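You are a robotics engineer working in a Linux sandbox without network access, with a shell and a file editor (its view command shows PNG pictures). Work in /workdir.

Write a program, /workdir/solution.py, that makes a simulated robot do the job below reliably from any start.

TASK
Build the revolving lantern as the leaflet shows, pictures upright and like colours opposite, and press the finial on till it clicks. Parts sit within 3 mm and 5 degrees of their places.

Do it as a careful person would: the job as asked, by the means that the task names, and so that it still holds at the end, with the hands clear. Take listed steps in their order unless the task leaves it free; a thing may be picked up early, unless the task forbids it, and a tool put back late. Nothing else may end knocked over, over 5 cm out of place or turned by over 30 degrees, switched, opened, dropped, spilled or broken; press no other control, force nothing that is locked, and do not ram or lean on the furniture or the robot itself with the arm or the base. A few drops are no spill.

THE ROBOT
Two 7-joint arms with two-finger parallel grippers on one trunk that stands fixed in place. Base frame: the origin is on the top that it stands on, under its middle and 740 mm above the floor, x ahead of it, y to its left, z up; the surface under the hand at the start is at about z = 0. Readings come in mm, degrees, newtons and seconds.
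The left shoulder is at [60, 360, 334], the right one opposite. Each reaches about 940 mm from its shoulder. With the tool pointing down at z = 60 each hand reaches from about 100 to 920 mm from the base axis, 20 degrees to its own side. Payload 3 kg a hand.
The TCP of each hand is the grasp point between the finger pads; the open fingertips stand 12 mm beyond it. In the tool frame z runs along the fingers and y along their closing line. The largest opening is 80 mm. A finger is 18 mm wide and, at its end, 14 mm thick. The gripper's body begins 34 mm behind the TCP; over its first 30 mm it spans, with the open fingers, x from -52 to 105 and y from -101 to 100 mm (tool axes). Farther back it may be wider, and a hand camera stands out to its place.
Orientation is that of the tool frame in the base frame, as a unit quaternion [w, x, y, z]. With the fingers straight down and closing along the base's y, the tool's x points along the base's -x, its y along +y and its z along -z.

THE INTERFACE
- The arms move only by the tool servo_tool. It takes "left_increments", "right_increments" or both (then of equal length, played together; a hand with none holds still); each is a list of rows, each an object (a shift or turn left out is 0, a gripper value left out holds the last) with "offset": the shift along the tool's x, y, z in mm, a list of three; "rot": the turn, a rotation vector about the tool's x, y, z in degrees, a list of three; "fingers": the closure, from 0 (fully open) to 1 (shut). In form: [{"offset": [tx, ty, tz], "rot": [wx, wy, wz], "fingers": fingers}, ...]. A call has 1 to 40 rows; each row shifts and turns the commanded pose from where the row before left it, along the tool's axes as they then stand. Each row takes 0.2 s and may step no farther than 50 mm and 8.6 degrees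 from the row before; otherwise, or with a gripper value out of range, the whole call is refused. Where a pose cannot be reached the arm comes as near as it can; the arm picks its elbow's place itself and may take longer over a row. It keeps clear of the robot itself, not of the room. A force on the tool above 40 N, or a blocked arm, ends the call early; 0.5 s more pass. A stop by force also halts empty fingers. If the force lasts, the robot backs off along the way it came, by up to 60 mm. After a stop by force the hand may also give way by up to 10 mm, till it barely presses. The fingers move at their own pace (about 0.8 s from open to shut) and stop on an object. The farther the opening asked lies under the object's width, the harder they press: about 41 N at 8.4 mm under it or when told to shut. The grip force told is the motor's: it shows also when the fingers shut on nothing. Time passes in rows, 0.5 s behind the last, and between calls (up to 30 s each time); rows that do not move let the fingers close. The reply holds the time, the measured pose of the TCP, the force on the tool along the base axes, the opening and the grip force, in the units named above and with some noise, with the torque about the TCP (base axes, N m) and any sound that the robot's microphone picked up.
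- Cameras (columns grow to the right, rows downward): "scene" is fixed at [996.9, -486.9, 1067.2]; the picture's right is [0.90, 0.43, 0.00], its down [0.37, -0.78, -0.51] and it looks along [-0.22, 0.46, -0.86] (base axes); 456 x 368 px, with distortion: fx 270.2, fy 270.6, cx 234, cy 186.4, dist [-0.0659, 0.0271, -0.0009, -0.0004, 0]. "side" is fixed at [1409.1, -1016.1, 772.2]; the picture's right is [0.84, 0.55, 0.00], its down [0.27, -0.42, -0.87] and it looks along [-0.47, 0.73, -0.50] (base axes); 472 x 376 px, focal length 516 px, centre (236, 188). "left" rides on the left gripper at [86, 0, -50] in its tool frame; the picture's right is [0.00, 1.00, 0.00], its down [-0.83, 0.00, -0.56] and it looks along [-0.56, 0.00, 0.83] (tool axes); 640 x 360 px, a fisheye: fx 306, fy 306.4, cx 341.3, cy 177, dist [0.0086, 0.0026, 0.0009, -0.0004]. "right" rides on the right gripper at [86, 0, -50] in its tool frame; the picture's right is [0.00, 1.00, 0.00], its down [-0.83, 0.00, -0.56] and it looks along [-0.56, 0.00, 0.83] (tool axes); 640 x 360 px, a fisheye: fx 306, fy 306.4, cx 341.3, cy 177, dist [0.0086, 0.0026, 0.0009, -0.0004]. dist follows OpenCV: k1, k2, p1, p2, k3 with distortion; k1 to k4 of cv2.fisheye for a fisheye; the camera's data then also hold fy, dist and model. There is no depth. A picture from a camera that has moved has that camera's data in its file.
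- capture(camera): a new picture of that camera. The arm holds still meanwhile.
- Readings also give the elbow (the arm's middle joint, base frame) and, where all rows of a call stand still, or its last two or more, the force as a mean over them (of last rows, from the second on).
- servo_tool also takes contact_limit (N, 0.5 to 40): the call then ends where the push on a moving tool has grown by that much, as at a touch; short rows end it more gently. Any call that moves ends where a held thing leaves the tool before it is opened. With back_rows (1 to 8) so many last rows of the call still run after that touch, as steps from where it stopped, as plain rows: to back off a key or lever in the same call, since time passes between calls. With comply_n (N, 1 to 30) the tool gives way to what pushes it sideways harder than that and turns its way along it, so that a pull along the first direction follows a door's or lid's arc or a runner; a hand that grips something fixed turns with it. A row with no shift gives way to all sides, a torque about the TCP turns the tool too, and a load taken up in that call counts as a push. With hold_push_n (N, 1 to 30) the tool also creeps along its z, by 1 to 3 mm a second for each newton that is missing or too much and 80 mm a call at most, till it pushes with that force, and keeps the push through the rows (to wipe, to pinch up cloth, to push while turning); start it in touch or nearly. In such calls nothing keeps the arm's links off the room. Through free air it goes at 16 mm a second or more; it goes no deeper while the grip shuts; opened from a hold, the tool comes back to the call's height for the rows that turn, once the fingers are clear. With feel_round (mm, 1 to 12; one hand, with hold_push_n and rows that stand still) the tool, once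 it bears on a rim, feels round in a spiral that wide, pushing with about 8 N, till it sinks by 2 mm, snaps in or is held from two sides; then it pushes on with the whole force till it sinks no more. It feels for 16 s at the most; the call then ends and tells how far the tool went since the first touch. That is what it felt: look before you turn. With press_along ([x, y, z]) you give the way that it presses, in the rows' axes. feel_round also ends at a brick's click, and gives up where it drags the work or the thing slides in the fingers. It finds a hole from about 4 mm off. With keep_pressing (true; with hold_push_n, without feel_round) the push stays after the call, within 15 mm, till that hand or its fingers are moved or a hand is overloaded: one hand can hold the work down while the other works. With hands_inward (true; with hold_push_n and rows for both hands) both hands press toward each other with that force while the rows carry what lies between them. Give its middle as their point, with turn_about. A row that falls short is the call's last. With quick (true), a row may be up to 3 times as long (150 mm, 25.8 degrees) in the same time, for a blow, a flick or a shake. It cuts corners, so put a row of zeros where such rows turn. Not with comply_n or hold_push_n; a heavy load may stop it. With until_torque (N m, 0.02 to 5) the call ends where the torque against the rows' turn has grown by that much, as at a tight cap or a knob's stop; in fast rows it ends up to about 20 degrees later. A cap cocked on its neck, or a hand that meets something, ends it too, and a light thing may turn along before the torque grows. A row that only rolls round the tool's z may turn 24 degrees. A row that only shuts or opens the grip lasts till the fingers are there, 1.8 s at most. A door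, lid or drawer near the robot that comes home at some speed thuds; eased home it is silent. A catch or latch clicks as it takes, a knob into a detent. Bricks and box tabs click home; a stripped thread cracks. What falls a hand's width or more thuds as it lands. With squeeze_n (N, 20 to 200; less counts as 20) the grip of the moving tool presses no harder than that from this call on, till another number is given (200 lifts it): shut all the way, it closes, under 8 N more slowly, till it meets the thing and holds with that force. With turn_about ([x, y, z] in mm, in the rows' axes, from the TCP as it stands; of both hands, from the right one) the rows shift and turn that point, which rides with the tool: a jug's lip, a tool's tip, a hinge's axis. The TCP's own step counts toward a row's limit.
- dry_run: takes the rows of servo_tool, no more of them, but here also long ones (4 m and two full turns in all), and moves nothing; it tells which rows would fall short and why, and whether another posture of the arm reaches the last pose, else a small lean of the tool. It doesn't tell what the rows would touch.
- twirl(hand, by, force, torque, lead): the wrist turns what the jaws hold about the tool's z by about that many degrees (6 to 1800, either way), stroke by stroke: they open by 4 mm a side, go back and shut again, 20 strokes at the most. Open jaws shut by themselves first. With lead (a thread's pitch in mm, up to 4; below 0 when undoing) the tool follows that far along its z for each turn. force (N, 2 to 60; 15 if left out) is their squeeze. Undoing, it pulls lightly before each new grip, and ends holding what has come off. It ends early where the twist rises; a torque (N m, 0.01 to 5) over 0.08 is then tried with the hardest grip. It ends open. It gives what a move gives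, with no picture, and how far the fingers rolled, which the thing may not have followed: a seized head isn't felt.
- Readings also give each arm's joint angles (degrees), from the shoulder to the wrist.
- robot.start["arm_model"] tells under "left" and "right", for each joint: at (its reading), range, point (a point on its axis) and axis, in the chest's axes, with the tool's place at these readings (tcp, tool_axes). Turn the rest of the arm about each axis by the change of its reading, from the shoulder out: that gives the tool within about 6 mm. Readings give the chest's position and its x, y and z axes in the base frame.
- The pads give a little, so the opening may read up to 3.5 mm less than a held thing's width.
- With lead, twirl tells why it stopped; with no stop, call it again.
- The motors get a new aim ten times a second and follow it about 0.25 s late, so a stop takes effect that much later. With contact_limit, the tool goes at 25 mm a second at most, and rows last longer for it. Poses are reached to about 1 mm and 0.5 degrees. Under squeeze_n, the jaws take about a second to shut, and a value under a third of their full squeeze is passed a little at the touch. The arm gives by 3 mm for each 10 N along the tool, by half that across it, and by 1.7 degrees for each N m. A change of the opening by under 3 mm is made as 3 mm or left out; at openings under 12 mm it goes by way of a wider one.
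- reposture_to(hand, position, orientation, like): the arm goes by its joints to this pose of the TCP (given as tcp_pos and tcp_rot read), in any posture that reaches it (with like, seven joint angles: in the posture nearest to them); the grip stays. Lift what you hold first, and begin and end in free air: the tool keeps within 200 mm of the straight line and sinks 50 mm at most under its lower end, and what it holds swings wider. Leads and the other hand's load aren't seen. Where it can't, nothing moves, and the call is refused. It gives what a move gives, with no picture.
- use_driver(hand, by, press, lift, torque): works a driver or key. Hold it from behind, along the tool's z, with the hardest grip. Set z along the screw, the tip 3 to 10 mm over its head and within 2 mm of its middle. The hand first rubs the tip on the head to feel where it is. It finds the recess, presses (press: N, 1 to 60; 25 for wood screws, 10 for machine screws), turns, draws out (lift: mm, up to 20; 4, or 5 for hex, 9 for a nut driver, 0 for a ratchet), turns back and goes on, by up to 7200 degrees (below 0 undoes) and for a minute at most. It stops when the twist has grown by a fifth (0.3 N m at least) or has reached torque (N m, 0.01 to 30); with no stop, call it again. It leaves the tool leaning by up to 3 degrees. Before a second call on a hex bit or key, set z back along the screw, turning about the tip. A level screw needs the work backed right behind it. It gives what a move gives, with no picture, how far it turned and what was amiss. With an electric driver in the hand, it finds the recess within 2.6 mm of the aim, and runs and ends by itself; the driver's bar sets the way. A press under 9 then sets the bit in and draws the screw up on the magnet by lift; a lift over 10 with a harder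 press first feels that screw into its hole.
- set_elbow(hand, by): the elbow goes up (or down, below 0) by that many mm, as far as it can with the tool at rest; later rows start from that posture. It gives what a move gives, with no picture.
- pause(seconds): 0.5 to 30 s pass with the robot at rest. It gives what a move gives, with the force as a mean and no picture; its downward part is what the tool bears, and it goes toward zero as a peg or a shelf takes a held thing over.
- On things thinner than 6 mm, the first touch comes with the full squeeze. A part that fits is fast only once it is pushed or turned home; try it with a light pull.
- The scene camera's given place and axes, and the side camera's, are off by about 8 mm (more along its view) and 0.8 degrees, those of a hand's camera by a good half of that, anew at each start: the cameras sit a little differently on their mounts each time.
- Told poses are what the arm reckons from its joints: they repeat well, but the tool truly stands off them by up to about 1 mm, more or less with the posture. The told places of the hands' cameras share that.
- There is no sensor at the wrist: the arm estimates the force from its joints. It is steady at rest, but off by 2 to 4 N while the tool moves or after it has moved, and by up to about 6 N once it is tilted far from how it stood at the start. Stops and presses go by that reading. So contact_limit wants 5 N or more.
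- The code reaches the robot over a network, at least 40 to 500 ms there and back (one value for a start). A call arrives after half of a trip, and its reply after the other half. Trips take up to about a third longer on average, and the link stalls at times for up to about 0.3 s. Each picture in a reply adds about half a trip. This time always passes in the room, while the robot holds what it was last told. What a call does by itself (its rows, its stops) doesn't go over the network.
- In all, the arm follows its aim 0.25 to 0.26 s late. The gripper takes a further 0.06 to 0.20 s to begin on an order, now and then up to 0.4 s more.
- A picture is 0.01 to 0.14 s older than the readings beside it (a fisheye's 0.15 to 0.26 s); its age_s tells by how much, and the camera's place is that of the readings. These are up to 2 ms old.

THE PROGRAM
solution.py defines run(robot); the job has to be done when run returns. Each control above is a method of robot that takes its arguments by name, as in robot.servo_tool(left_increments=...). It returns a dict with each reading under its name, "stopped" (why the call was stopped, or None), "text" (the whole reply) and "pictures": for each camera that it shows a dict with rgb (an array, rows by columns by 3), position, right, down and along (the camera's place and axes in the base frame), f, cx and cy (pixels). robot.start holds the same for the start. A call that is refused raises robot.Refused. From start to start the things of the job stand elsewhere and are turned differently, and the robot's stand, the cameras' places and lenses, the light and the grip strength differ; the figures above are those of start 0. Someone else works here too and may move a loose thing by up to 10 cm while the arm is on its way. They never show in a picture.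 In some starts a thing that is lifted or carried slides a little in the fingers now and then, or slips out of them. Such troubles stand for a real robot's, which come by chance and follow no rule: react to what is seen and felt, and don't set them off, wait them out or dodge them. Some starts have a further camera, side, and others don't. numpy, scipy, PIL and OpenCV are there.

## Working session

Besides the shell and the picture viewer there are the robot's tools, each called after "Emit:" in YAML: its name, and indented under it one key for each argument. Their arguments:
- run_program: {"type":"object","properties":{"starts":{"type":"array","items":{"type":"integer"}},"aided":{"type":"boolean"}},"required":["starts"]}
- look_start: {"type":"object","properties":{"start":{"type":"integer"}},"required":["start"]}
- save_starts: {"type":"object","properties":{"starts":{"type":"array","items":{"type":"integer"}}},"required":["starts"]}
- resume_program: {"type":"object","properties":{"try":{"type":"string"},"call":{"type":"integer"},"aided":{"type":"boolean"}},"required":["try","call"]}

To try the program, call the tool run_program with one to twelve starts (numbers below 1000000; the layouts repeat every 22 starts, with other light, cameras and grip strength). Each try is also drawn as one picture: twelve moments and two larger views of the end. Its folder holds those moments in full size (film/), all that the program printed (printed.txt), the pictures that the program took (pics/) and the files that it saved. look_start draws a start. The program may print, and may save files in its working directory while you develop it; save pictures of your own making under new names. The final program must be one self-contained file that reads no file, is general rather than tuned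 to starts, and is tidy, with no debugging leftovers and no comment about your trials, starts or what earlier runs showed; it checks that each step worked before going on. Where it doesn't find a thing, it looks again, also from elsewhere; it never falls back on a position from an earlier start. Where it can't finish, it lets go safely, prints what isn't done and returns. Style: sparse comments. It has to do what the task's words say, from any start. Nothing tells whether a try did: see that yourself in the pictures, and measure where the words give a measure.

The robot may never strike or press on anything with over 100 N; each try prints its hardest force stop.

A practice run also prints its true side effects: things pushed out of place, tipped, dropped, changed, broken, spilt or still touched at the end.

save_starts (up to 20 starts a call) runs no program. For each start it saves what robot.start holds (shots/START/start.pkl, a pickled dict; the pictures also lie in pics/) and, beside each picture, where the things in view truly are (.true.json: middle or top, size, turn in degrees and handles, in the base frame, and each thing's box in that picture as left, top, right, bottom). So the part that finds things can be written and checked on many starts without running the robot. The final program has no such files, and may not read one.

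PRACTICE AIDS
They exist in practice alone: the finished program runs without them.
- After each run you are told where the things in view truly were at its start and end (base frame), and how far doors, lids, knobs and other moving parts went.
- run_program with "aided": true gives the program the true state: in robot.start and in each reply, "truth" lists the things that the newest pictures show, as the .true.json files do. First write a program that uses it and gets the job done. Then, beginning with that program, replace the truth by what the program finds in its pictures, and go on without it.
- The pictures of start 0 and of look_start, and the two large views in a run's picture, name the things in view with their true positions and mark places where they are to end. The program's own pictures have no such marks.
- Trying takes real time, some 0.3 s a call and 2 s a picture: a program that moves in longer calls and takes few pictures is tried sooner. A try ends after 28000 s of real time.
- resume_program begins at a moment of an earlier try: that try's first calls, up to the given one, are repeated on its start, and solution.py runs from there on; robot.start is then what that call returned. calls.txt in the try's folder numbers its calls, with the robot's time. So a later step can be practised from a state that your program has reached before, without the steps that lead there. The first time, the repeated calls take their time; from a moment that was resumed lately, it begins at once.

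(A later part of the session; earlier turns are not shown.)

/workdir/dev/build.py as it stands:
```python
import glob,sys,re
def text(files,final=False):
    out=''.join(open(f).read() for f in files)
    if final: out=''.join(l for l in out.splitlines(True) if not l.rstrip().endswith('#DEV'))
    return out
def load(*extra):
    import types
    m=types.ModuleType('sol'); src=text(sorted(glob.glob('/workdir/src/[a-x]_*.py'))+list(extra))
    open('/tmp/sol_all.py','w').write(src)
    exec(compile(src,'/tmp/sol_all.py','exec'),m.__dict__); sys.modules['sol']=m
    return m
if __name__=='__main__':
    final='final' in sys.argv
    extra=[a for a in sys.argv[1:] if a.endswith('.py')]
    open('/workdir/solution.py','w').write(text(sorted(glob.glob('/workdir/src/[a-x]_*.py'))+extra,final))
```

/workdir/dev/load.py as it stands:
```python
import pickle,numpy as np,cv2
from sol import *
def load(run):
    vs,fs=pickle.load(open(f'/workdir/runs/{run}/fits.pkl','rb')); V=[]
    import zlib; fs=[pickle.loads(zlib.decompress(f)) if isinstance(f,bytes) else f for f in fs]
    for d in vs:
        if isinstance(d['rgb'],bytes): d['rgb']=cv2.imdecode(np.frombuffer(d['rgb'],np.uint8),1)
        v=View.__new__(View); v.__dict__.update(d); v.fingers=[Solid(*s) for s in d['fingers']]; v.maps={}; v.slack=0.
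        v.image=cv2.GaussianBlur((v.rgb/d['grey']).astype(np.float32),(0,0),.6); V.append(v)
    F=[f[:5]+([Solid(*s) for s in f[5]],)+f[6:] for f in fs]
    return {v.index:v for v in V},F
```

```bash
cd /workdir; sed -n '1680,2010p' runs/092_start204/log.txt | awk '!/^  fit / || /panel|post|lantern|base/' | cut -c1-190 | awk '/^  fit/{n++; if(n>200) next} {print}' | grep -v "^  fit.*share 0\.[0-2]" | tail -150
```

```text
  fit 931 lantern v[129] share 0.76 d[ 0.21 -0.47 -0.25  0.01 -0.01  0.  ] at [654.1   48.29  -0.45] yaw 60.5 lean 0.0
  fit 932 panel v[128, 129] share 0.30 d[ 0.13 -0.28  0.66 -0.01 -0.25 -0.01] at [607.79  75.07 168.03] yaw 60.6 lean 0.2
  fit 938 panel v[128, 129] share 0.32 d[ 0.86 -0.25 -3.15  0.01  0.24 -0.  ] at [608.9   77.05 167.66] yaw 60.6 lean 0.7
  fit 939 panel v[128, 129] share 0.32 d[ 1.66 -0.25  0.61 -0.   -0.01 -0.  ] at [608.76  76.77 167.81] yaw 60.6 lean 0.4
  fit 940 panel v[128, 129] share 0.32 d[ 2.46 -0.25  4.43 -0.01 -0.15 -0.  ] at [608.72  76.65 167.91] yaw 60.6 lean 0.3
  [605 943.2] servo l  p[607.4  73.8 249.7] F[ 1.5 -0.3  0.5] M[0.02 0.34 0.09] g4.0  
  [606 944.2] pause l  p[607.3  73.9 249.7] F[ 1.4 -0.4  0.6] M[0.03 0.34 0.08] g4.0  
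  view 130 left
  view 131 right
  fit 943 lantern v[130, 131] share 0.73 d[ 0.02  0.01 -0.01  0.    0.    0.  ] at [653.59  48.36  -0.21] yaw 60.5 lean 0.0
  fit 944 lantern v[130, 131] share 0.73 d[-0.01  0.03  0.04  0.   -0.01  0.05] at [653.55  48.34  -0.16] yaw 60.5 lean 0.0
  fit 945 lantern v[131] share 0.75 d[ 0.17 -0.36 -0.39  0.    0.01  0.01] at [653.99  48.34  -0.6 ] yaw 60.5 lean 0.0
  fit 946 panel v[130, 131] share 0.30 d[ 0.02 -0.01  0.14 -0.   -0.02  0.  ] at [607.36  74.44 147.69] yaw 60.6 lean 0.2
  fit 952 panel v[130, 131] share 0.32 d[ 1.79 -0.01 -3.82  0.01  0.86  0.01] at [609.34  77.97 147.31] yaw 60.6 lean 1.0
  fit 953 panel v[130, 131] share 0.32 d[ 2.74 -0.01 -0.11 -0.    0.56  0.01] at [609.21  77.7  147.48] yaw 60.6 lean 0.7
  fit 954 panel v[130, 131] share 0.32 d[ 2.9  -0.    3.7  -0.01  0.12  0.01] at [608.6   76.56 147.69] yaw 60.6 lean 0.3
  [609 947.5] servo l  p[607.   73.6 244.2] F[ 0.2 -0.8  2.2] M[0.29 0.11 0.  ] g4.0  
  [610 949.0] servo l {'contact_limit': 7} p[607.4  73.5 239.8] F[1.1 0.  2.8] M[ 0.09  0.18 -0.07] g4.0 stopped in row 4 (left hand): the force on the tool changed by as much as w 
  [611 949.8] servo l  p[606.8  74.2 239.5] F[ 1.5 -1.   4.9] M[ 0.34  0.05 -0.06] g4.0  
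  [612 950.9] pause l  p[606.8  74.2 239.4] F[ 1.4 -0.9  5.2] M[ 0.35  0.04 -0.06] g4.0  
  view 132 left
  view 133 right
  fit 957 lantern v[132, 133] share 0.71 d[-0.06  0.34 -0.11 -0.02 -0.   -0.01] at [653.27  48.48  -0.32] yaw 60.5 lean 0.0
  fit 958 lantern v[132, 133] share 0.71 d[-0.13  0.43 -0.1  -0.03 -0.01  0.05] at [653.15  48.46  -0.32] yaw 60.5 lean 0.0
  fit 959 lantern v[133] share 0.75 d[ 0.28 -0.68 -0.37  0.01  0.01  0.  ] at [654.    48.39  -0.69] yaw 60.5 lean 0.0
  fit 960 panel v[132, 133] share 0.30 d[-0.12 -0.13 -0.52  0.02  0.27  0.  ] at [607.39  74.5  137.92] yaw 60.4 lean 0.3
  fit 966 panel v[132, 133] share 0.32 d[ 0.99 -0.14 -4.61  0.01  1.27  0.01] at [609.19  77.7  137.78] yaw 60.4 lean 1.2
  fit 967 panel v[132, 133] share 0.30 d[-0.24 -0.15 -0.5   0.01  0.76  0.  ] at [607.76  75.13 137.93] yaw 60.4 lean 0.7
  fit 968 panel v[132, 133] share 0.30 d[ 0.18 -0.2   3.33 -0.02  0.44 -0.01] at [607.35  74.38 138.08] yaw 60.4 lean 0.4
  fit 969 panel v[132, 133] share 0.31 d[ 0.81 -0.15  7.01 -0.03  0.04  0.  ] at [607.08  73.71 138.34] yaw 60.4 lean 0.3
   SHORT panel#3 120.23557794598857 [-0.28 -0.14]
  [615 954.3] servo l  p[607.2  74.4 240.8] F[ 1.  -1.   1.7] M[ 0.27  0.1  -0.01] g4.0  
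  [616 955.6] servo l {'contact_limit': 7} p[607.6  74.8 239.2] F[-0.3 -0.1  1. ] M[0.17 0.08 0.15] g4.0 stopped in row 4 (left hand): the force on the tool changed by as much as w 
  [617 956.4] servo l  p[607.7  74.6 239. ] F[-0.4 -0.1  2.8] M[0.22 0.02 0.17] g4.0  
  [618 957.5] pause l  p[607.6  74.7 239. ] F[-0.6  0.   3.1] M[0.21 0.   0.18] g4.0  
  view 134 left
  view 135 right
  fit 971 lantern v[134, 135] share 0.74 d[-0.01 -0.27  0.07  0.01 -0.01 -0.03] at [653.5   48.34  -0.26] yaw 60.4 lean 0.0
  fit 972 lantern v[134, 135] share 0.72 d[-0.04 -0.35  0.17 -0.02 -0.01 -0.02] at [653.56  48.27  -0.15] yaw 60.4 lean 0.0
  fit 973 lantern v[135] share 0.77 d[ 0.26 -0.49 -0.35  0.   -0.    0.  ] at [654.06  48.32  -0.61] yaw 60.4 lean 0.0
  fit 980 panel v[134, 135] share 0.30 d[ 0.13  0.03 -3.52  0.01  1.91  0.01] at [610.03  78.77 137.03] yaw 60.4 lean 2.0
  fit 981 panel v[134, 135] share 0.30 d[ 1.01  0.02  0.25 -0.    1.71  0.01] at [609.92  78.51 137.15] yaw 60.4 lean 1.8
  fit 982 panel v[134, 135] share 0.30 d[ 1.84  0.01  4.03 -0.01  1.55  0.01] at [609.81  78.28 137.27] yaw 60.4 lean 1.7
   SHORT panel#3 119.75120749655468 [0.32 0.45]
  [621 960.5] servo l  p[607.9  74.4 241. ] F[1.2 0.9 1.4] M[0.04 0.23 0.11] g4.0  
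  [622 961.9] servo l {'contact_limit': 7} p[608.6  74.3 238.6] F[0.2 0.5 1.5] M[0.19 0.14 0.1 ] g4.0 stopped in row 4 (left hand): the force on the tool changed by as much as w 
  [623 962.7] servo l  p[607.9  74.3 238.4] F[0.1 0.3 4.1] M[0.28 0.12 0.14] g4.0  
  [624 963.8] pause l  p[607.9  74.3 238.3] F[0.5 0.5 4.6] M[0.27 0.14 0.13] g4.0  
  view 136 left
  view 137 right
  fit 985 lantern v[136, 137] share 0.68 d[-0.04 -0.02  0.02  0.   -0.01  0.05] at [653.5   48.29  -0.23] yaw 60.5 lean 0.0
  fit 986 lantern v[136, 137] share 0.68 d[-0.09  0.02  0.1   0.   -0.03  0.12] at [653.44  48.27  -0.16] yaw 60.5 lean 0.0
  fit 987 lantern v[137] share 0.77 d[ 0.28 -0.45 -0.36  0.    0.    0.02] at [654.02  48.31  -0.59] yaw 60.5 lean 0.0
   SHORT panel#3 119.11905835175335 [0.79 0.11]
  [627 966.7] servo l  p[606.2  74.3 240.4] F[0.6 1.3 0.6] M[-0.02  0.21  0.01] g4.0  
  [628 968.0] servo l {'contact_limit': 7} p[606.9  73.6 238.4] F[1.  0.1 2.8] M[0.11 0.28 0.03] g4.0 stopped in row 3 (left hand): the force on the tool changed by as much as w 
  [629 968.8] servo l  p[606.4  74.4 238.5] F[ 1.5 -0.3  3.3] M[0.19 0.25 0.05] g4.0  
  [630 969.9] pause l  p[606.4  74.3 238.4] F[ 1.4 -0.1  3.5] M[0.17 0.25 0.06] g4.0  
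  view 138 left
  view 139 right
  fit 999 lantern v[138, 139] share 0.72 d[ 0.15 -0.24  0.05  0.01  0.01 -0.  ] at [653.78  48.31  -0.18] yaw 60.5 lean 0.0
  fit 1000 lantern v[138, 139] share 0.71 d[ 0.28 -0.32  0.12 -0.02  0.01 -0.05] at [653.91  48.37  -0.11] yaw 60.4 lean 0.0
  fit 1001 lantern v[139] share 0.77 d[ 0.13 -0.2  -0.35  0.    0.    0.  ] at [654.02  48.32  -0.53] yaw 60.5 lean 0.0
  fit 1010 panel v[138, 139] share 0.30 d[ 0.79  0.01  4.3  -0.02  2.12  0.  ] at [608.62  77.42 136.69] yaw 60.7 lean 2.1
   SHORT panel#3 119.25431150146039 [-0.94  0.09]
  [633 972.6] servo l  p[607.   75.5 239. ] F[1.4 0.5 0.5] M[ 0.    0.21 -0.01] g4.0  
  [634 973.7] servo l {'contact_limit': 7} p[607.7  75.2 238.7] F[ 1.5 -1.4  1.8] M[ 0.24  0.24 -0.02] g4.0 stopped in row 2 (left hand): the force on the tool changed by as much as w 
  [635 974.5] servo l  p[607.7  75.1 238.5] F[ 1.4 -1.2  3.8] M[0.3  0.17 0.01] g4.0  
  [636 975.6] pause l  p[607.7  75.2 238.5] F[ 1.6 -1.3  3.8] M[0.3  0.18 0.01] g4.0  
  view 140 left
  view 141 right
  fit 1013 lantern v[140, 141] share 0.72 d[-0.03  0.13 -0.   -0.02 -0.    0.  ] at [653.65  48.34  -0.18] yaw 60.5 lean 0.0
  fit 1014 lantern v[140, 141] share 0.74 d[-0.07  0.18  0.07 -0.04 -0.01  0.06] at [653.59  48.34  -0.11] yaw 60.5 lean 0.0
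  fit 1015 lantern v[141] share 0.78 d[ 0.25 -0.32 -0.49 -0.    0.    0.  ] at [654.06  48.4   -0.67] yaw 60.5 lean 0.0
   SHORT panel#3 119.4374581239944 [0.41 1.01]
  [639 978.6] servo l  p[606.6  73.5 239.7] F[ 1.4 -0.1  0.3] M[ 0.07  0.4  -0.01] g4.0  
  [640 979.9] servo l {'contact_limit': 7} p[606.7  73.4 237.5] F[0.4 0.9 0.9] M[0.05 0.16 0.18] g4.0 stopped in row 4 (left hand): the force on the tool changed by as much as w 
  [641 980.7] servo l  p[606.8  73.3 237.1] F[0.8 1.3 1.3] M[0.05 0.17 0.13] g4.0  
  [642 981.8] pause l  p[606.8  73.4 237.1] F[1.  1.3 1.5] M[0.05 0.19 0.12] g4.0  
  view 142 left
  view 143 right
  fit 1027 lantern v[142, 143] share 0.73 d[ 0.1   0.22 -0.04 -0.01  0.01 -0.01] at [653.51  48.53  -0.22] yaw 60.5 lean 0.0
  fit 1028 lantern v[142, 143] share 0.74 d[ 0.18  0.3   0.   -0.02  0.    0.02] at [653.48  48.65  -0.18] yaw 60.5 lean 0.0
  fit 1029 lantern v[143] share 0.75 d[ 0.25 -0.46 -0.49  0.    0.    0.01] at [654.03  48.52  -0.71] yaw 60.5 lean 0.0
   SHORT panel#3 118.23570179902191 [-0.29 -0.99]
  [645 984.9] servo l  p[609.1  75.7 239.6] F[1.2 0.1 0.3] M[0.12 0.32 0.1 ] g4.0  
  [646 986.2] servo l {'contact_limit': 7} p[609.4  76.  237.3] F[ 0.4 -0.8  3.3] M[0.21 0.02 0.08] g4.0 stopped in row 4 (left hand): the force on the tool changed by as much as w 
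  [647 987.0] servo l  p[608.8  75.7 237.1] F[1.1 0.  6.2] M[ 0.28 -0.03  0.07] g4.0  
  [648 988.1] pause l  p[609.   75.7 237.2] F[1.1 0.1 5.3] M[0.25 0.01 0.09] g4.0  
  view 144 left
  view 145 right
  fit 1041 lantern v[144, 145] share 0.69 d[-0.04 -0.25  0.05  0.01 -0.01  0.01] at [653.71  48.38  -0.17] yaw 60.5 lean 0.0
  fit 1042 lantern v[144, 145] share 0.68 d[-0.09 -0.32  0.04  0.01 -0.02 -0.01] at [653.75  48.3   -0.18] yaw 60.5 lean 0.0
  fit 1043 lantern v[145] share 0.76 d[ 0.23 -0.27 -0.4  -0.01 -0.    0.01] at [654.05  48.44  -0.58] yaw 60.5 lean 0.0
   SHORT panel#3 118.42974186182533 [1.73 1.51]
  [651 991.7] servo l  p[605.1  72.8 238.5] F[1.2 0.9 0.8] M[0.05 0.22 0.11] g4.0  
  [652 992.7] servo l {'contact_limit': 7} p[605.6  72.5 237.1] F[ 1.2 -0.1  2.5] M[0.15 0.19 0.04] g4.0 stopped in row 2 (left hand): the force on the tool changed by as much as w 
  [653 993.5] servo l  p[605.7  72.6 236.9] F[ 0.6 -0.3  4. ] M[0.23 0.11 0.05] g4.0  
  [654 994.6] pause l  p[605.6  72.6 236.9] F[ 0.6 -0.2  4.2] M[0.22 0.1  0.04] g4.0  
  view 146 left
  view 147 right
  fit 1055 lantern v[146, 147] share 0.72 d[-0.03  0.05 -0.03  0.   -0.01 -0.08] at [653.65  48.37  -0.2 ] yaw 60.4 lean 0.0
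  fit 1056 lantern v[146, 147] share 0.72 d[-0.01  0.09 -0.08  0.02 -0.02 -0.11] at [653.62  48.41  -0.25] yaw 60.4 lean 0.0
  fit 1057 lantern v[147] share 0.78 d[ 0.2  -0.39 -0.46  0.    0.01  0.  ] at [654.09  48.35  -0.67] yaw 60.4 lean 0.0
   SHORT panel#3 118.37858945353285 [-1.71 -1.65]
  [657 997.8] servo l  p[605.5  76.5 238.4] F[1.1 0.3 1.9] M[ 0.15  0.21 -0.06] g4.0  
  [658 999.1] servo l {'contact_limit': 7} p[605.8  75.9 236.5] F[0.9 0.1 0.5] M[ 0.14  0.06 -0.1 ] g4.0 stopped in row 4 (left hand): the force on the tool changed by as much as w 
  [659 999.9] servo l  p[605.9  75.9 236. ] F[0.  0.1 1.1] M[ 0.17  0.01 -0.04] g4.0  
  [660 1001.0] pause l  p[605.8  75.9 236. ] F[0.1 0.2 1.1] M[ 0.16  0.01 -0.04] g4.0  
  view 148 left
  view 149 right
  fit 1069 lantern v[148, 149] share 0.72 d[-0.13  0.14  0.01 -0.02 -0.01  0.03] at [653.46  48.32  -0.2 ] yaw 60.4 lean 0.0
  fit 1070 lantern v[148, 149] share 0.72 d[-0.15  0.17  0.08 -0.07 -0.02  0.1 ] at [653.43  48.33  -0.12] yaw 60.5 lean 0.1
  fit 1071 lantern v[149] share 0.78 d[ 0.36 -0.48 -0.5   0.    0.01  0.01] at [654.06  48.4   -0.7 ] yaw 60.4 lean 0.0
   SHORT panel#3 117.53388803167532 [-1.24  1.67]
  [663 1004.1] servo l  p[608.2  72.8 238.4] F[0.2 0.6 1.8] M[ 0.05  0.19 -0.04] g4.0  
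  [664 1005.5] servo l {'contact_limit': 7} p[608.8  72.4 235.9] F[ 0.8 -0.4  0.8] M[ 0.16  0.19 -0.04] g4.0 stopped in row 4 (left hand): the force on the tool changed by as much as w 
  [665 1006.3] servo l  p[608.7  72.6 236. ] F[0.2 0.2 4.1] M[ 0.31  0.03 -0.1 ] g4.0  
  [666 1007.4] pause l  p[608.7  72.6 235.9] F[0.1 0.1 4.1] M[ 0.3   0.02 -0.1 ] g4.0  
  view 150 left
  view 151 right
  fit 1083 lantern v[150, 151] share 0.68 d[-0.02  0.04 -0.01 -0.   -0.    0.03] at [653.42  48.33  -0.21] yaw 60.5 lean 0.0
  fit 1084 lantern v[150, 151] share 0.68 d[ 0.01  0.11  0.03 -0.   -0.02  0.08] at [653.38  48.38  -0.17] yaw 60.5 lean 0.0
  fit 1085 lantern v[151] share 0.76 d[ 0.44 -0.45 -0.47 -0.    0.01  0.02] at [654.03  48.48  -0.67] yaw 60.5 lean 0.0
NOTE slid [ 3.6  6.6 -0.8]
   SHORT panel#3 116.39191082637846 [ 1.22 -2.17]
  [669 1011.3] servo l  p[609.8  75.2 239.7] F[1.  0.6 4.6] M[ 0.24  0.05 -0.12] g4.0  
  [670 1019.9] servo l {'contact_limit': 7} p[608.8  72.6 116.9] F[1.7 0.3 2.4] M[0.19 0.26 0.02] g4.0  
  [671 1020.7] servo l {'contact_limit': 7} p[608.6  72.3 114. ] F[ 1.3 -0.6  3.6] M[0.24 0.21 0.  ] g4.0  
  [672 1021.8] pause l  p[608.5  72.2 114. ] F[ 1.1 -0.3  3.3] M[0.24 0.21 0.01] g4.0  
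  view 152 left
  view 153 right
  fit 1097 lantern v[152, 153] share 0.37 d[ 0.12 -0.01 -0.09  0.01 -0.01 -0.01] at [653.49  48.42  -0.29] yaw 60.5 lean 0.0
  fit 1098 lantern v[152, 153] share 0.39 d[ 0.53  0.13 -0.55  0.04 -0.03 -0.07] at [653.57  48.85  -0.76] yaw 60.4 lean 0.0
  fit 1099 lantern v[153] share 0.61 d[ 0.35 -0.54 -0.15  0.01 -0.   -0.  ] at [654.12  48.46  -0.44] yaw 60.5 lean 0.0
NOTE slid [ 1.1  1.8 -8.9]
   SHORT panel#3 -14.366195404874844 [ 0.99 -2.67]
  [675 1025.2] servo l  p[608.5  72.2 113.9] F[ 1.3 -0.3  2.9] M[0.24 0.23 0.  ] g15.0  
  [676 1026.6] servo l  p[608.   72.  159.3] F[ 0.7 -0.6  2.4] M[0.25 0.21 0.06] g15.0  
  [677 1027.7] pause l  p[608.2  71.9 159.3] F[ 0.8 -0.5  2.2] M[0.23 0.23 0.06] g15.0  
  view 154 left
  view 155 right
   CHECK 0.0 [ 0. -0. -0.] 0.0029398135632139407
TROUBLE the panel does not show in its place
  [680 1030.9] servo l  p[608.2  71.9 159.3] F[ 0.7 -0.4  2.1] M[0.23 0.23 0.06] g27.0  
  [681 1032.9] servo l  p[607.8  72.3 208.8] F[-0.2  0.5  0.8] M[-0.01  0.03 -0.07] g27.0  
  [682 1034.0] pause l  p[607.9  72.2 208.5] F[0.  0.5 0.8] M[ 0.    0.05 -0.08] g27.0  
  view 156 left
ROUTE right 25 1
  [684 1036.1] repos r  p[ 518.8 -471.8  439.6] F[-0.4 -0.3  0.9] M[ 0.07  0.32 -0.12] g30.0  
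```

```bash
cd /workdir; sed -n '/^# ---.*how each part/,/^    def seek/p' solution.py | grep -v "log(\|#DEV"
```

```text
# ---------------------------------------------------------------- how each part is handled

def grips(tips, tilts, along=(0,), aside=(0,)):
    """Grips from above that bring the fingertips down to the given height."""
    return np.array([tool_pose((x, y, tips + 12 * np.cos(np.radians(t)) + 9 * abs(np.sin(np.radians(t)))), 0, t)
                     for t, x, y in grid(tilts, along, aside)])


def turns(count):
    return np.array([pose(yaw=a) for a in np.arange(count) * 360 / count])


def lying_grip(yaw, tilt):
    """A grip on the lying finial from any side."""
    middle = pose(6.6 * abs(np.sin(np.radians(yaw))), yaw=yaw)
    back = (1.5 + 9 * abs(np.sin(np.radians(tilt))) - 9.5) / np.cos(np.radians(tilt)) + 12
    return inv(FINIAL_REST) @ middle @ tool_pose((0, 0, 9.5), 0, tilt) @ pose(z=-back)


# turns: how often a grip repeats around the part; width: between the pads; opening: on the way to it;
# entry: length of the way into its seat; support: what it is built on; seats: its places there.
Handling = namedtuple('Handling', 'grips turns width opening entry support seats')
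ROUND = 24
HANDLING = {
    'light': Handling(grips(6.5, range(-50, 51, 10)), ROUND, 40, 56, 4, 'base', [pose(z=18)]),
    'spindle': Handling(grips(58, range(-30, 31, 5)), ROUND, 6, 26, 12, 'light', [pose(z=6)]),
    'drum': Handling(grips(57, range(-40, 41, 10)), ROUND, 14, 34, 54, 'light', [pose(z=33)]),
    'post': Handling(grips(98, range(-50, 51, 5)), 4, 16, 30, 11, 'base', [pose(x, y, 7) for x, y in CORNERS]),
    'panel': Handling(grips(88, range(-30, 31, 5), (-25, 0, 25)), 2, 4, 15, 121, 'base', turns(4) @ pose(0, 53, 18)),
    'frame': Handling(grips(1.5, range(-30, 31, 10), aside=(-53.15, 53.15)), 4, 33.5, 52, 11, 'base', [pose(z=128)]),
    'roof': Handling(grips(37, range(-50, 51, 10)), 4, 26, 46, 8, 'frame', [pose(z=4)]),
    'finial': Handling(np.array([tool_pose((0, 0, 13), 0, s * t) @ pose(z=-6) for t in range(65, 86, 5)
                                 for s in (-1, 1)]), ROUND, 21, 42, 8, 'roof', [pose(z=53)]),
}
LYING_SIDES = np.vstack([grid(grid((0, 180), range(-30, 31, 15)).sum(1), range(-40, 41, 10)),
                         grid((90, 270), range(-30, 31, 10))])
LYING_GRIPS = np.array([lying_grip(*side) for side in LYING_SIDES])
STANDING_GRIPS = grips(5, range(-30, 31, 15))
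PEG_TILTS = np.arange(-30, 31, 10)
PEG_GRIPS = turns(4) @ grips(122.5, PEG_TILTS)[:, None]
HOVER = 60.
MEETING = np.array([500., 0., 480.])
# Where to try next if a part stands on the rim of its seat.
PECKS = np.vstack([[(0, 0), (0, 0)], circle(1.3, 4)[[0, 2, 1, 3]], circle(2.3, 8)[[1, 5, 3, 7, 0, 4, 2, 6]]])

# Tool poses whose camera looks at the origin from all sides, and the boxes by which a hand hides things.
LOOKOUTS = np.array([
    pose(yaw=side) @ tool_pose(apply(pose(pitch=rise), (-far, 0, 0)), pan, 90 - rise, 180) @ inv(CAMERA)
    for side, rise, far, pan in grid(range(0, 360, 15), (20, 30, 40, 50), (270, 340, 420), (-30, 0, 30))])
PALM = [box(30, 101, -115, -34), box(35, 22, -95, -42, 75)]

# slant: how the open jaws stand against the part as it will lie between them.
Grasp = namedtuple('Grasp', 'hand name grip start slant opening', defaults=(np.eye(4), None))


def level(T):
    return pose(*T[:3, 3], yaw_of(T))


def swung(tool, point):
    """The tool turned about the wrist till it is at a point close by."""
    shift = point - tool[:3, 3]
    return moved(tool, shift) @ twist(np.r_[0, 0, 0, np.degrees(np.cross(UP, shift @ tool[:3, :3])) / TOOL_LENGTH])


def facing(seat, T, count):
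    """The seat turned about its axis as near to T as the part's symmetry allows."""
    yaw = yaw_of(inv(seat) @ T)
    return seat @ pose(yaw=yaw if count == ROUND else np.round(yaw * count / 360) * 360 / count)


def refit(views, shape, T, others, pivot, tight, wide, rises=(0,)):
    """A pose near T or, if that fits clearly better, one farther off, higher or lower; and its share."""
    near = fit(views, shape, T, tight, others, pivot, (5, 3, 2))
    reaches = (14, 7, 4, 2) if len(rises) == 1 else (7, 4, 2)
    far = max((fit(views, shape, moved(T, rise * UP), wide, others, pivot, reaches) for rise in rises),
              key=lambda f: f[1])
    return far if far[1] > near[1] + .11 * (tight != wide) else near


# ---------------------------------------------------------------- picking and placing

class Hands(Body):
    def call(self, control, **arguments):
        stopped = super().call(control, **arguments)
        for hand, load in self.loads.items():
            if load and self.gap(hand) < .55 * HANDLING[kind_of(load.name)].width:
                self.scene.poses[load.name], self.loads[hand] = self.held(hand), None
                raise Missing(load.name, 'slipped out of the fingers')
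        return stopped

    def locate(self, hand, name):
        """Measures a part from close by, with the stand that it is in; tells whether it is about as it was."""
        scene, view = self.scene, self.look(hand)
        whole, before = scene.carriers.get(name, name), scene.poses[name]
        T, share = scene.pinpoint(whole, [view], scene.poses[whole])
        if share < (.65 if name == 'finial' else .35):
            raise Missing(whole)
        scene.move(whole, T)
        change = inv(before) @ scene.poses[name]
        if np.linalg.norm(change[:3, 3]) > 9 or lean_of(change) > 12:
            return False
        if whole != name:
            start = T @ SEATS[whole][name] if whole in SEATS else scene.poses[name]
            T, share = scene.pinpoint(name, [view], start)
            if share < .35 and kind_of(name) == 'panel':
                raise Missing(name)
            # Wood hardly shows against the wood of its stand.
            scene.move(name, T if share > .3 else start)
        return True

    def grasp(self, grasp):
        hand, name, grip, start, _, opening = grasp
        h = HANDLING[kind_of(name)]
        self.fingers(hand, opening or h.opening)
        self.approach(hand, start)
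        planned = self.scene.poses[name] @ grip
        if not self.locate(hand, name):
            raise Failed(f'the {kind_of(name)} has been shifted')
        T = self.scene.poses[name]
        goal, leaning = T @ grip, self.scene.carriers.get(name) == 'panel stand'
        if leaning:
            slot = self.scene.poses['panel stand'] @ SEATS['panel stand'][name]
            T = slot @ pose((inv(slot) @ T)[0, 3])
            goal = swung(T @ grip, goal[:3, 3])
        if np.linalg.norm((goal - planned) @ [0, 0, -TOOL_LENGTH, 1]) > 15 and not self.gets_to(hand, goal):
            raise Failed(f'the {kind_of(name)} needs another grip')
        self.glide(hand, moved(goal, 28 * upward(goal)), 60)
        self.glide(hand, goal, 25, contact_limit=8)
        if np.linalg.norm((self.tool(hand) - goal)[:3, 3]) > 2.5:
            if leaning:
                # A finger that has landed on a neighbour tips it aside.
                self.nudge(hand, -1.5 * UP, 10)
                self.fingers(hand, h.opening + 30)
            raise Missing(name, 'could not be reached')
        if leaning:
            self.glide(hand, T @ grip, 20)
            self.scene.poses[name] = T
        self.fingers(hand, 0)
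        if not .55 * h.width < self.gap(hand) < h.width + (12 if name == 'finial' or name in self.scene.fallen else 3):
            raise Missing(name, 'was missed')

    def pick(self, grasp):
        hand, name = grasp.hand, grasp.name
        self.grasp(grasp)
        T, carrier = self.scene.poses.pop(name), self.scene.carriers.pop(name, None)
        in_hand, way = grasp.slant @ inv(self.tool(hand)) @ T, upward(self.tool(hand))
        in_hand[1, 3] = (grasp.slant @ inv(grasp.grip))[1, 3]
        origin = level(inv(self.scene.poses[carrier]) @ T) if carrier else T
        self.loads[hand], self.clicked = Load(name, in_hand, grasp.start, carrier, origin), False
        self.nudge(hand, 25 * way, 30)
        deep = name in self.scene.fallen or np.linalg.norm((T - self.scene.poses['base'])[:2, 3]) < 80
        self.nudge(hand, 35 * way + max(HANDLING[kind_of(name)].entry - 35, 0) * deep * UP, 80)

    def release(self, hand, T, carrier=None):
        """Lets go of the part, which then is at T, and rises."""
        name, self.loads[hand] = self.loads[hand].name, None
        self.scene.note(name, T, carrier, slanted=name in self.scene.fallen and not carrier)
        self.fingers(hand, HANDLING[kind_of(name)].opening)
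        self.nudge(hand, 45 * UP, 60)

    def ease_off(self, hand):
        """The spindle may spring out of the light as the jaws open, so the palm holds it down and leaves it slowly."""
        self.nudge(hand, -2.5 * UP, 50, gap=14)
        self.call('pause', seconds=1)
        self.nudge(hand, 11 * UP, 2)

    def set_down(self, hand, T):
        """Lowers the part from over T till it rests on the table."""
        goal = T @ inv(self.loads[hand].in_hand)
        self.glide(hand, moved(goal, 12 * UP), 50)
        # The force reading may stop the tool in free air.
        for _ in range(3):
            if self.tool(hand)[2, 3] > goal[2, 3] + 2:
                self.glide(hand, moved(goal, -5 * UP), 12, contact_limit=5)
        self.release(hand, T)

    def post_witness(self, hand, seat):
        """Brings the other hand's camera to where it shows the held part and its seat from the side, if it can."""
        other, tool, kind = OTHER[hand], self.tool(hand), kind_of(self.loads[hand].name)
        now = self.joints(hand)[None]
        seated = self.arms[hand].follow(now, moved(tool, (seat - self.held(hand))[:3, 3])[None], 6)
        busy = self.bulk(hand, np.vstack([now, seated[~np.isnan(seated[:, 0])]]), 25)
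        middle = tool[:3, 3] * [1, 1, .5]
        tools = moved(LOOKOUTS, middle)
        tools = tools[(tools[:, 0, 3] > 450) & ((tools[:, 1, 3] - middle[1]) * self.arms[other].side < 0)]
        solids = self.obstacles() + busy
        scores, starts = rate(self.arms[other], tools, 0, [], self.gap(other), solids, self.joints(other))
        screens = self.scene.solids() + placed(tool, PALM + finger_boxes(self.gap(hand)))
        targets = [cover(solids_of(kind, self.held(hand)))[:, :3],
                   apply(pose(*seat[:2, 3], 20), np.c_[circle(70), [0] * 12])]
        for k in np.flatnonzero(scores):
            eye = (tools[k] @ CAMERA)[:3, 3]
            shown = [np.mean(cast(screens, eye, unit(p - eye)).min(0) > np.linalg.norm(p - eye, axis=1))
                     for p in targets]
            sideways = .2 + abs(unit(middle - eye) @ tool[:3, 1])
            scores[k] *= np.prod(shown) * sideways * 300 / np.linalg.norm(middle - eye)
        for k in np.argsort(-scores)[:min(3, (scores > .05).sum())]:
            try:
                self.travel(other, starts[k])
                return [other]
            except NoWay:
                continue
        return []

    def watch(self, hands, support, but=(), first=False):
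        """Pictures from the hands that agree on where the lantern or a stand is; this is measured anew."""
        scene, views = self.scene, [self.look(hand, past_load=False, settle=hand == hands[0]) for hand in hands]
        whole = scene.carriers.get(support, support)
        firm = [whole] + [n for n in scene.riders(whole) if kind_of(n) in ('post', 'frame') and n not in but]
        firm = ['roof'] if support == 'roof' else firm
        scene.move(whole, moved(scene.poses[whole], -first * scene.poses[whole][2, 3] * UP))
        start, wide = scene.poses[firm[0]], [6, 6, 1.5, .2, .2, 6]
        shape = [s for n in firm for s in placed(inv(start) @ scene.poses[n], LOOKS[kind_of(n)])]
        others, load = scene.solids(firm), self.loads[hands[0]]
        others += solids_of(load.name, self.held(hands[0])) if load else []
        for view in views[1:]:
            view.fingers, view.slack = view.fingers + views[0].fingers + placed(views[0].tool, PALM), .6
        found, share = refit(views, shape, start, others, start, wide if first else [.5, .5, .4, .1, .1, .3], wide)
        if first and share < .3:
            raise Missing(whole)
        scene.move(whole, level(found) @ inv(start) @ scene.poses[whole])
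        for view in views[1:]:
            view.slack = 0.
            seen, share = fit([view], shape, found, [1.5, 1.5, 1.5, .15, .15, .15], others, reaches=(5, 3, 2))
            if share > .3:
                view.pose = found @ inv(seen) @ view.pose
        return views

    def measure_load(self, hand, views):
        """The held part may have slid in the fingers."""
        load = self.loads[hand]
        T, _ = refit(views, LOOKS[kind_of(load.name)], self.held(hand), self.scene.solids(), self.tool(hand),
                     [.7, .4, .7, .15, .7, .15], [2.5, .4, 2.5, .15, 4, .15], range(-24, 13, 4))
        self.loads[hand] = load._replace(in_hand=inv(self.tool(hand)) @ T)
        return solids_of(load.name, T)

    def sight(self, hands, support, first=False):
        """Measures what the held part goes on and, in the same pictures, the part itself."""
        scene, views = self.scene, self.watch(hands, support, first=first)
        load = self.measure_load(hands[0], views)
        if first and support in ('light', 'frame'):
            scene.poses[support] = fit(views, SHAPES[support], scene.poses[support], [.7, .7, .3, 0, 0, .5],
                                       scene.solids([support]) + load, reaches=(4, 2))[0]

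    def insert(self, hand, support, seat):
        """Brings the held part from over its seat down into it, lets go and checks it."""
        name, whole = self.loads[hand].name, self.scene.carriers.get(support, support)
        h, hands = HANDLING[kind_of(name)], [hand] + self.post_witness(hand, self.scene.poses[support] @ seat)

        def goal(rise, aside=(0, 0)):
            T = facing(level(self.scene.poses[support]) @ seat, self.held(hand), h.turns)
            return moved(T @ inv(self.loads[hand].in_hand), [*aside, rise])

        def short():
            return (self.tool(hand) - goal(0))[2, 3]

        def entered():
            return short() < .85 * h.entry - 1

        self.sight(hands, support, first=True)
        self.glide(hand, goal(h.entry + 9), 40)
        self.sight(hands, support)
        pushes = 0
        for attempt, aside in enumerate(PECKS):
            aside = aside * (not entered())
            self.glide(hand, goal(min(short(), h.entry) + 3, aside), 15)
            # It is to bear lightly on its seat: a light part may bounce out if it is dropped the last bit.
            if self.glide(hand, goal(-2, aside), 15, contact_limit=7):
                self.nudge(hand, -1.5 * UP, 10)
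            self.sight(hands, support)
            if entered() and name == 'finial':
                self.press(hand)
                pushes += 2
            elif entered() and 1.8 < short() < 12 and name != 'spindle':
                self.nudge(hand, -(short() + 8) * UP, 10, contact_limit=12)
                self.sight(hands, support)
                pushes += 1
            strained = attempt < 2 and np.linalg.norm((self.tool(hand) - goal(0))[:2, 3]) > 2
            if self.clicked if name == 'finial' else short() < 2.4 and not strained:
                T = goal(0) @ self.loads[hand].in_hand
                if support == 'light' and name == 'spindle' and inv(self.loads[hand].in_hand)[2, 3] < 51:
                    self.ease_off(hand)
                self.release(hand, T, whole)
                return self.check(name, self.watch(hands, support, [name]))
            if pushes > 3:
                break
        raise Failed(f'the {kind_of(name)} does not go into its place')

    def press(self, hand):
        """Presses the held part down, harder and harder, till it clicks; then takes the load off."""
        depth = 0
        while not self.clicked and depth < 24:
            if self.nudge(hand, -3 * UP, 10, contact_limit=40):
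                return
            depth += 3
        self.nudge(hand, max(depth - 2, 0) * UP, 20)

    def put_back(self, hand):
        load = self.loads[hand]
        self.approach(hand, load.start)
        if load.carrier:
            self.insert(hand, load.carrier, load.origin)
        else:
            self.set_down(hand, load.origin)

    def check(self, name, views):
        """Looks whether a part that was let go sits in its place; if it does not, it counts as loose again."""
        kind, seat, others = kind_of(name), self.scene.poses[name], self.scene.solids([name])
        T, share = refit(views, LOOKS[kind], seat, others, seat,
                         [1, 1, .5, .5, .5, 1], [4, 4, 1.5, 3, 3, 4], (1, 5, 9, 13))
        off = inv(seat) @ T
        if share < .25:
            self.scene.note(name, seat)
            raise Missing(name, 'does not show in its place')
        if kind != 'finial' and (max(np.hypot(*off[:2, 3]), off[2, 3]) > 3 or lean_of(off) > 5):
            T, _ = fit(views, LOOKS[kind], T, [4, 4, 4, 10, 10, 6], others, footing(kind, T), (8, 8, 4, 2))
            self.scene.note(name, T, slanted=True)
            raise Failed(f'the {kind} does not sit right')

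    def seek(self, name, hand):
```

```bash
cd /workdir/dev; cat meas.py | grep -n "def sheet" -A14; python fv.py 092_start204 x1.25 v132 v133 v150 v151 v152 v153; ls -t /tmp/*.png | head -3
```

```text
25:def sheet(ims,fn='/workdir/view/v.png',W=1900):
26-    rows=[[]];w=0
27-    for im in ims:
28-        if w+im.shape[1]>W and rows[-1]: rows.append([]);w=0
29-        rows[-1].append(im);w+=im.shape[1]
30-    Wm=max(sum(i.shape[1] for i in r) for r in rows); out=[]
31-    for r in rows:
32-        h=max(i.shape[0] for i in r); a=np.zeros((h,Wm,3),np.uint8);x=0
33-        for i in r: a[:i.shape[0],x:x+i.shape[1]]=i;x+=i.shape[1]
34-        out.append(a)
35-    cv2.imwrite(fn,np.vstack(out))
/tmp/m205.png
/tmp/o.png
```

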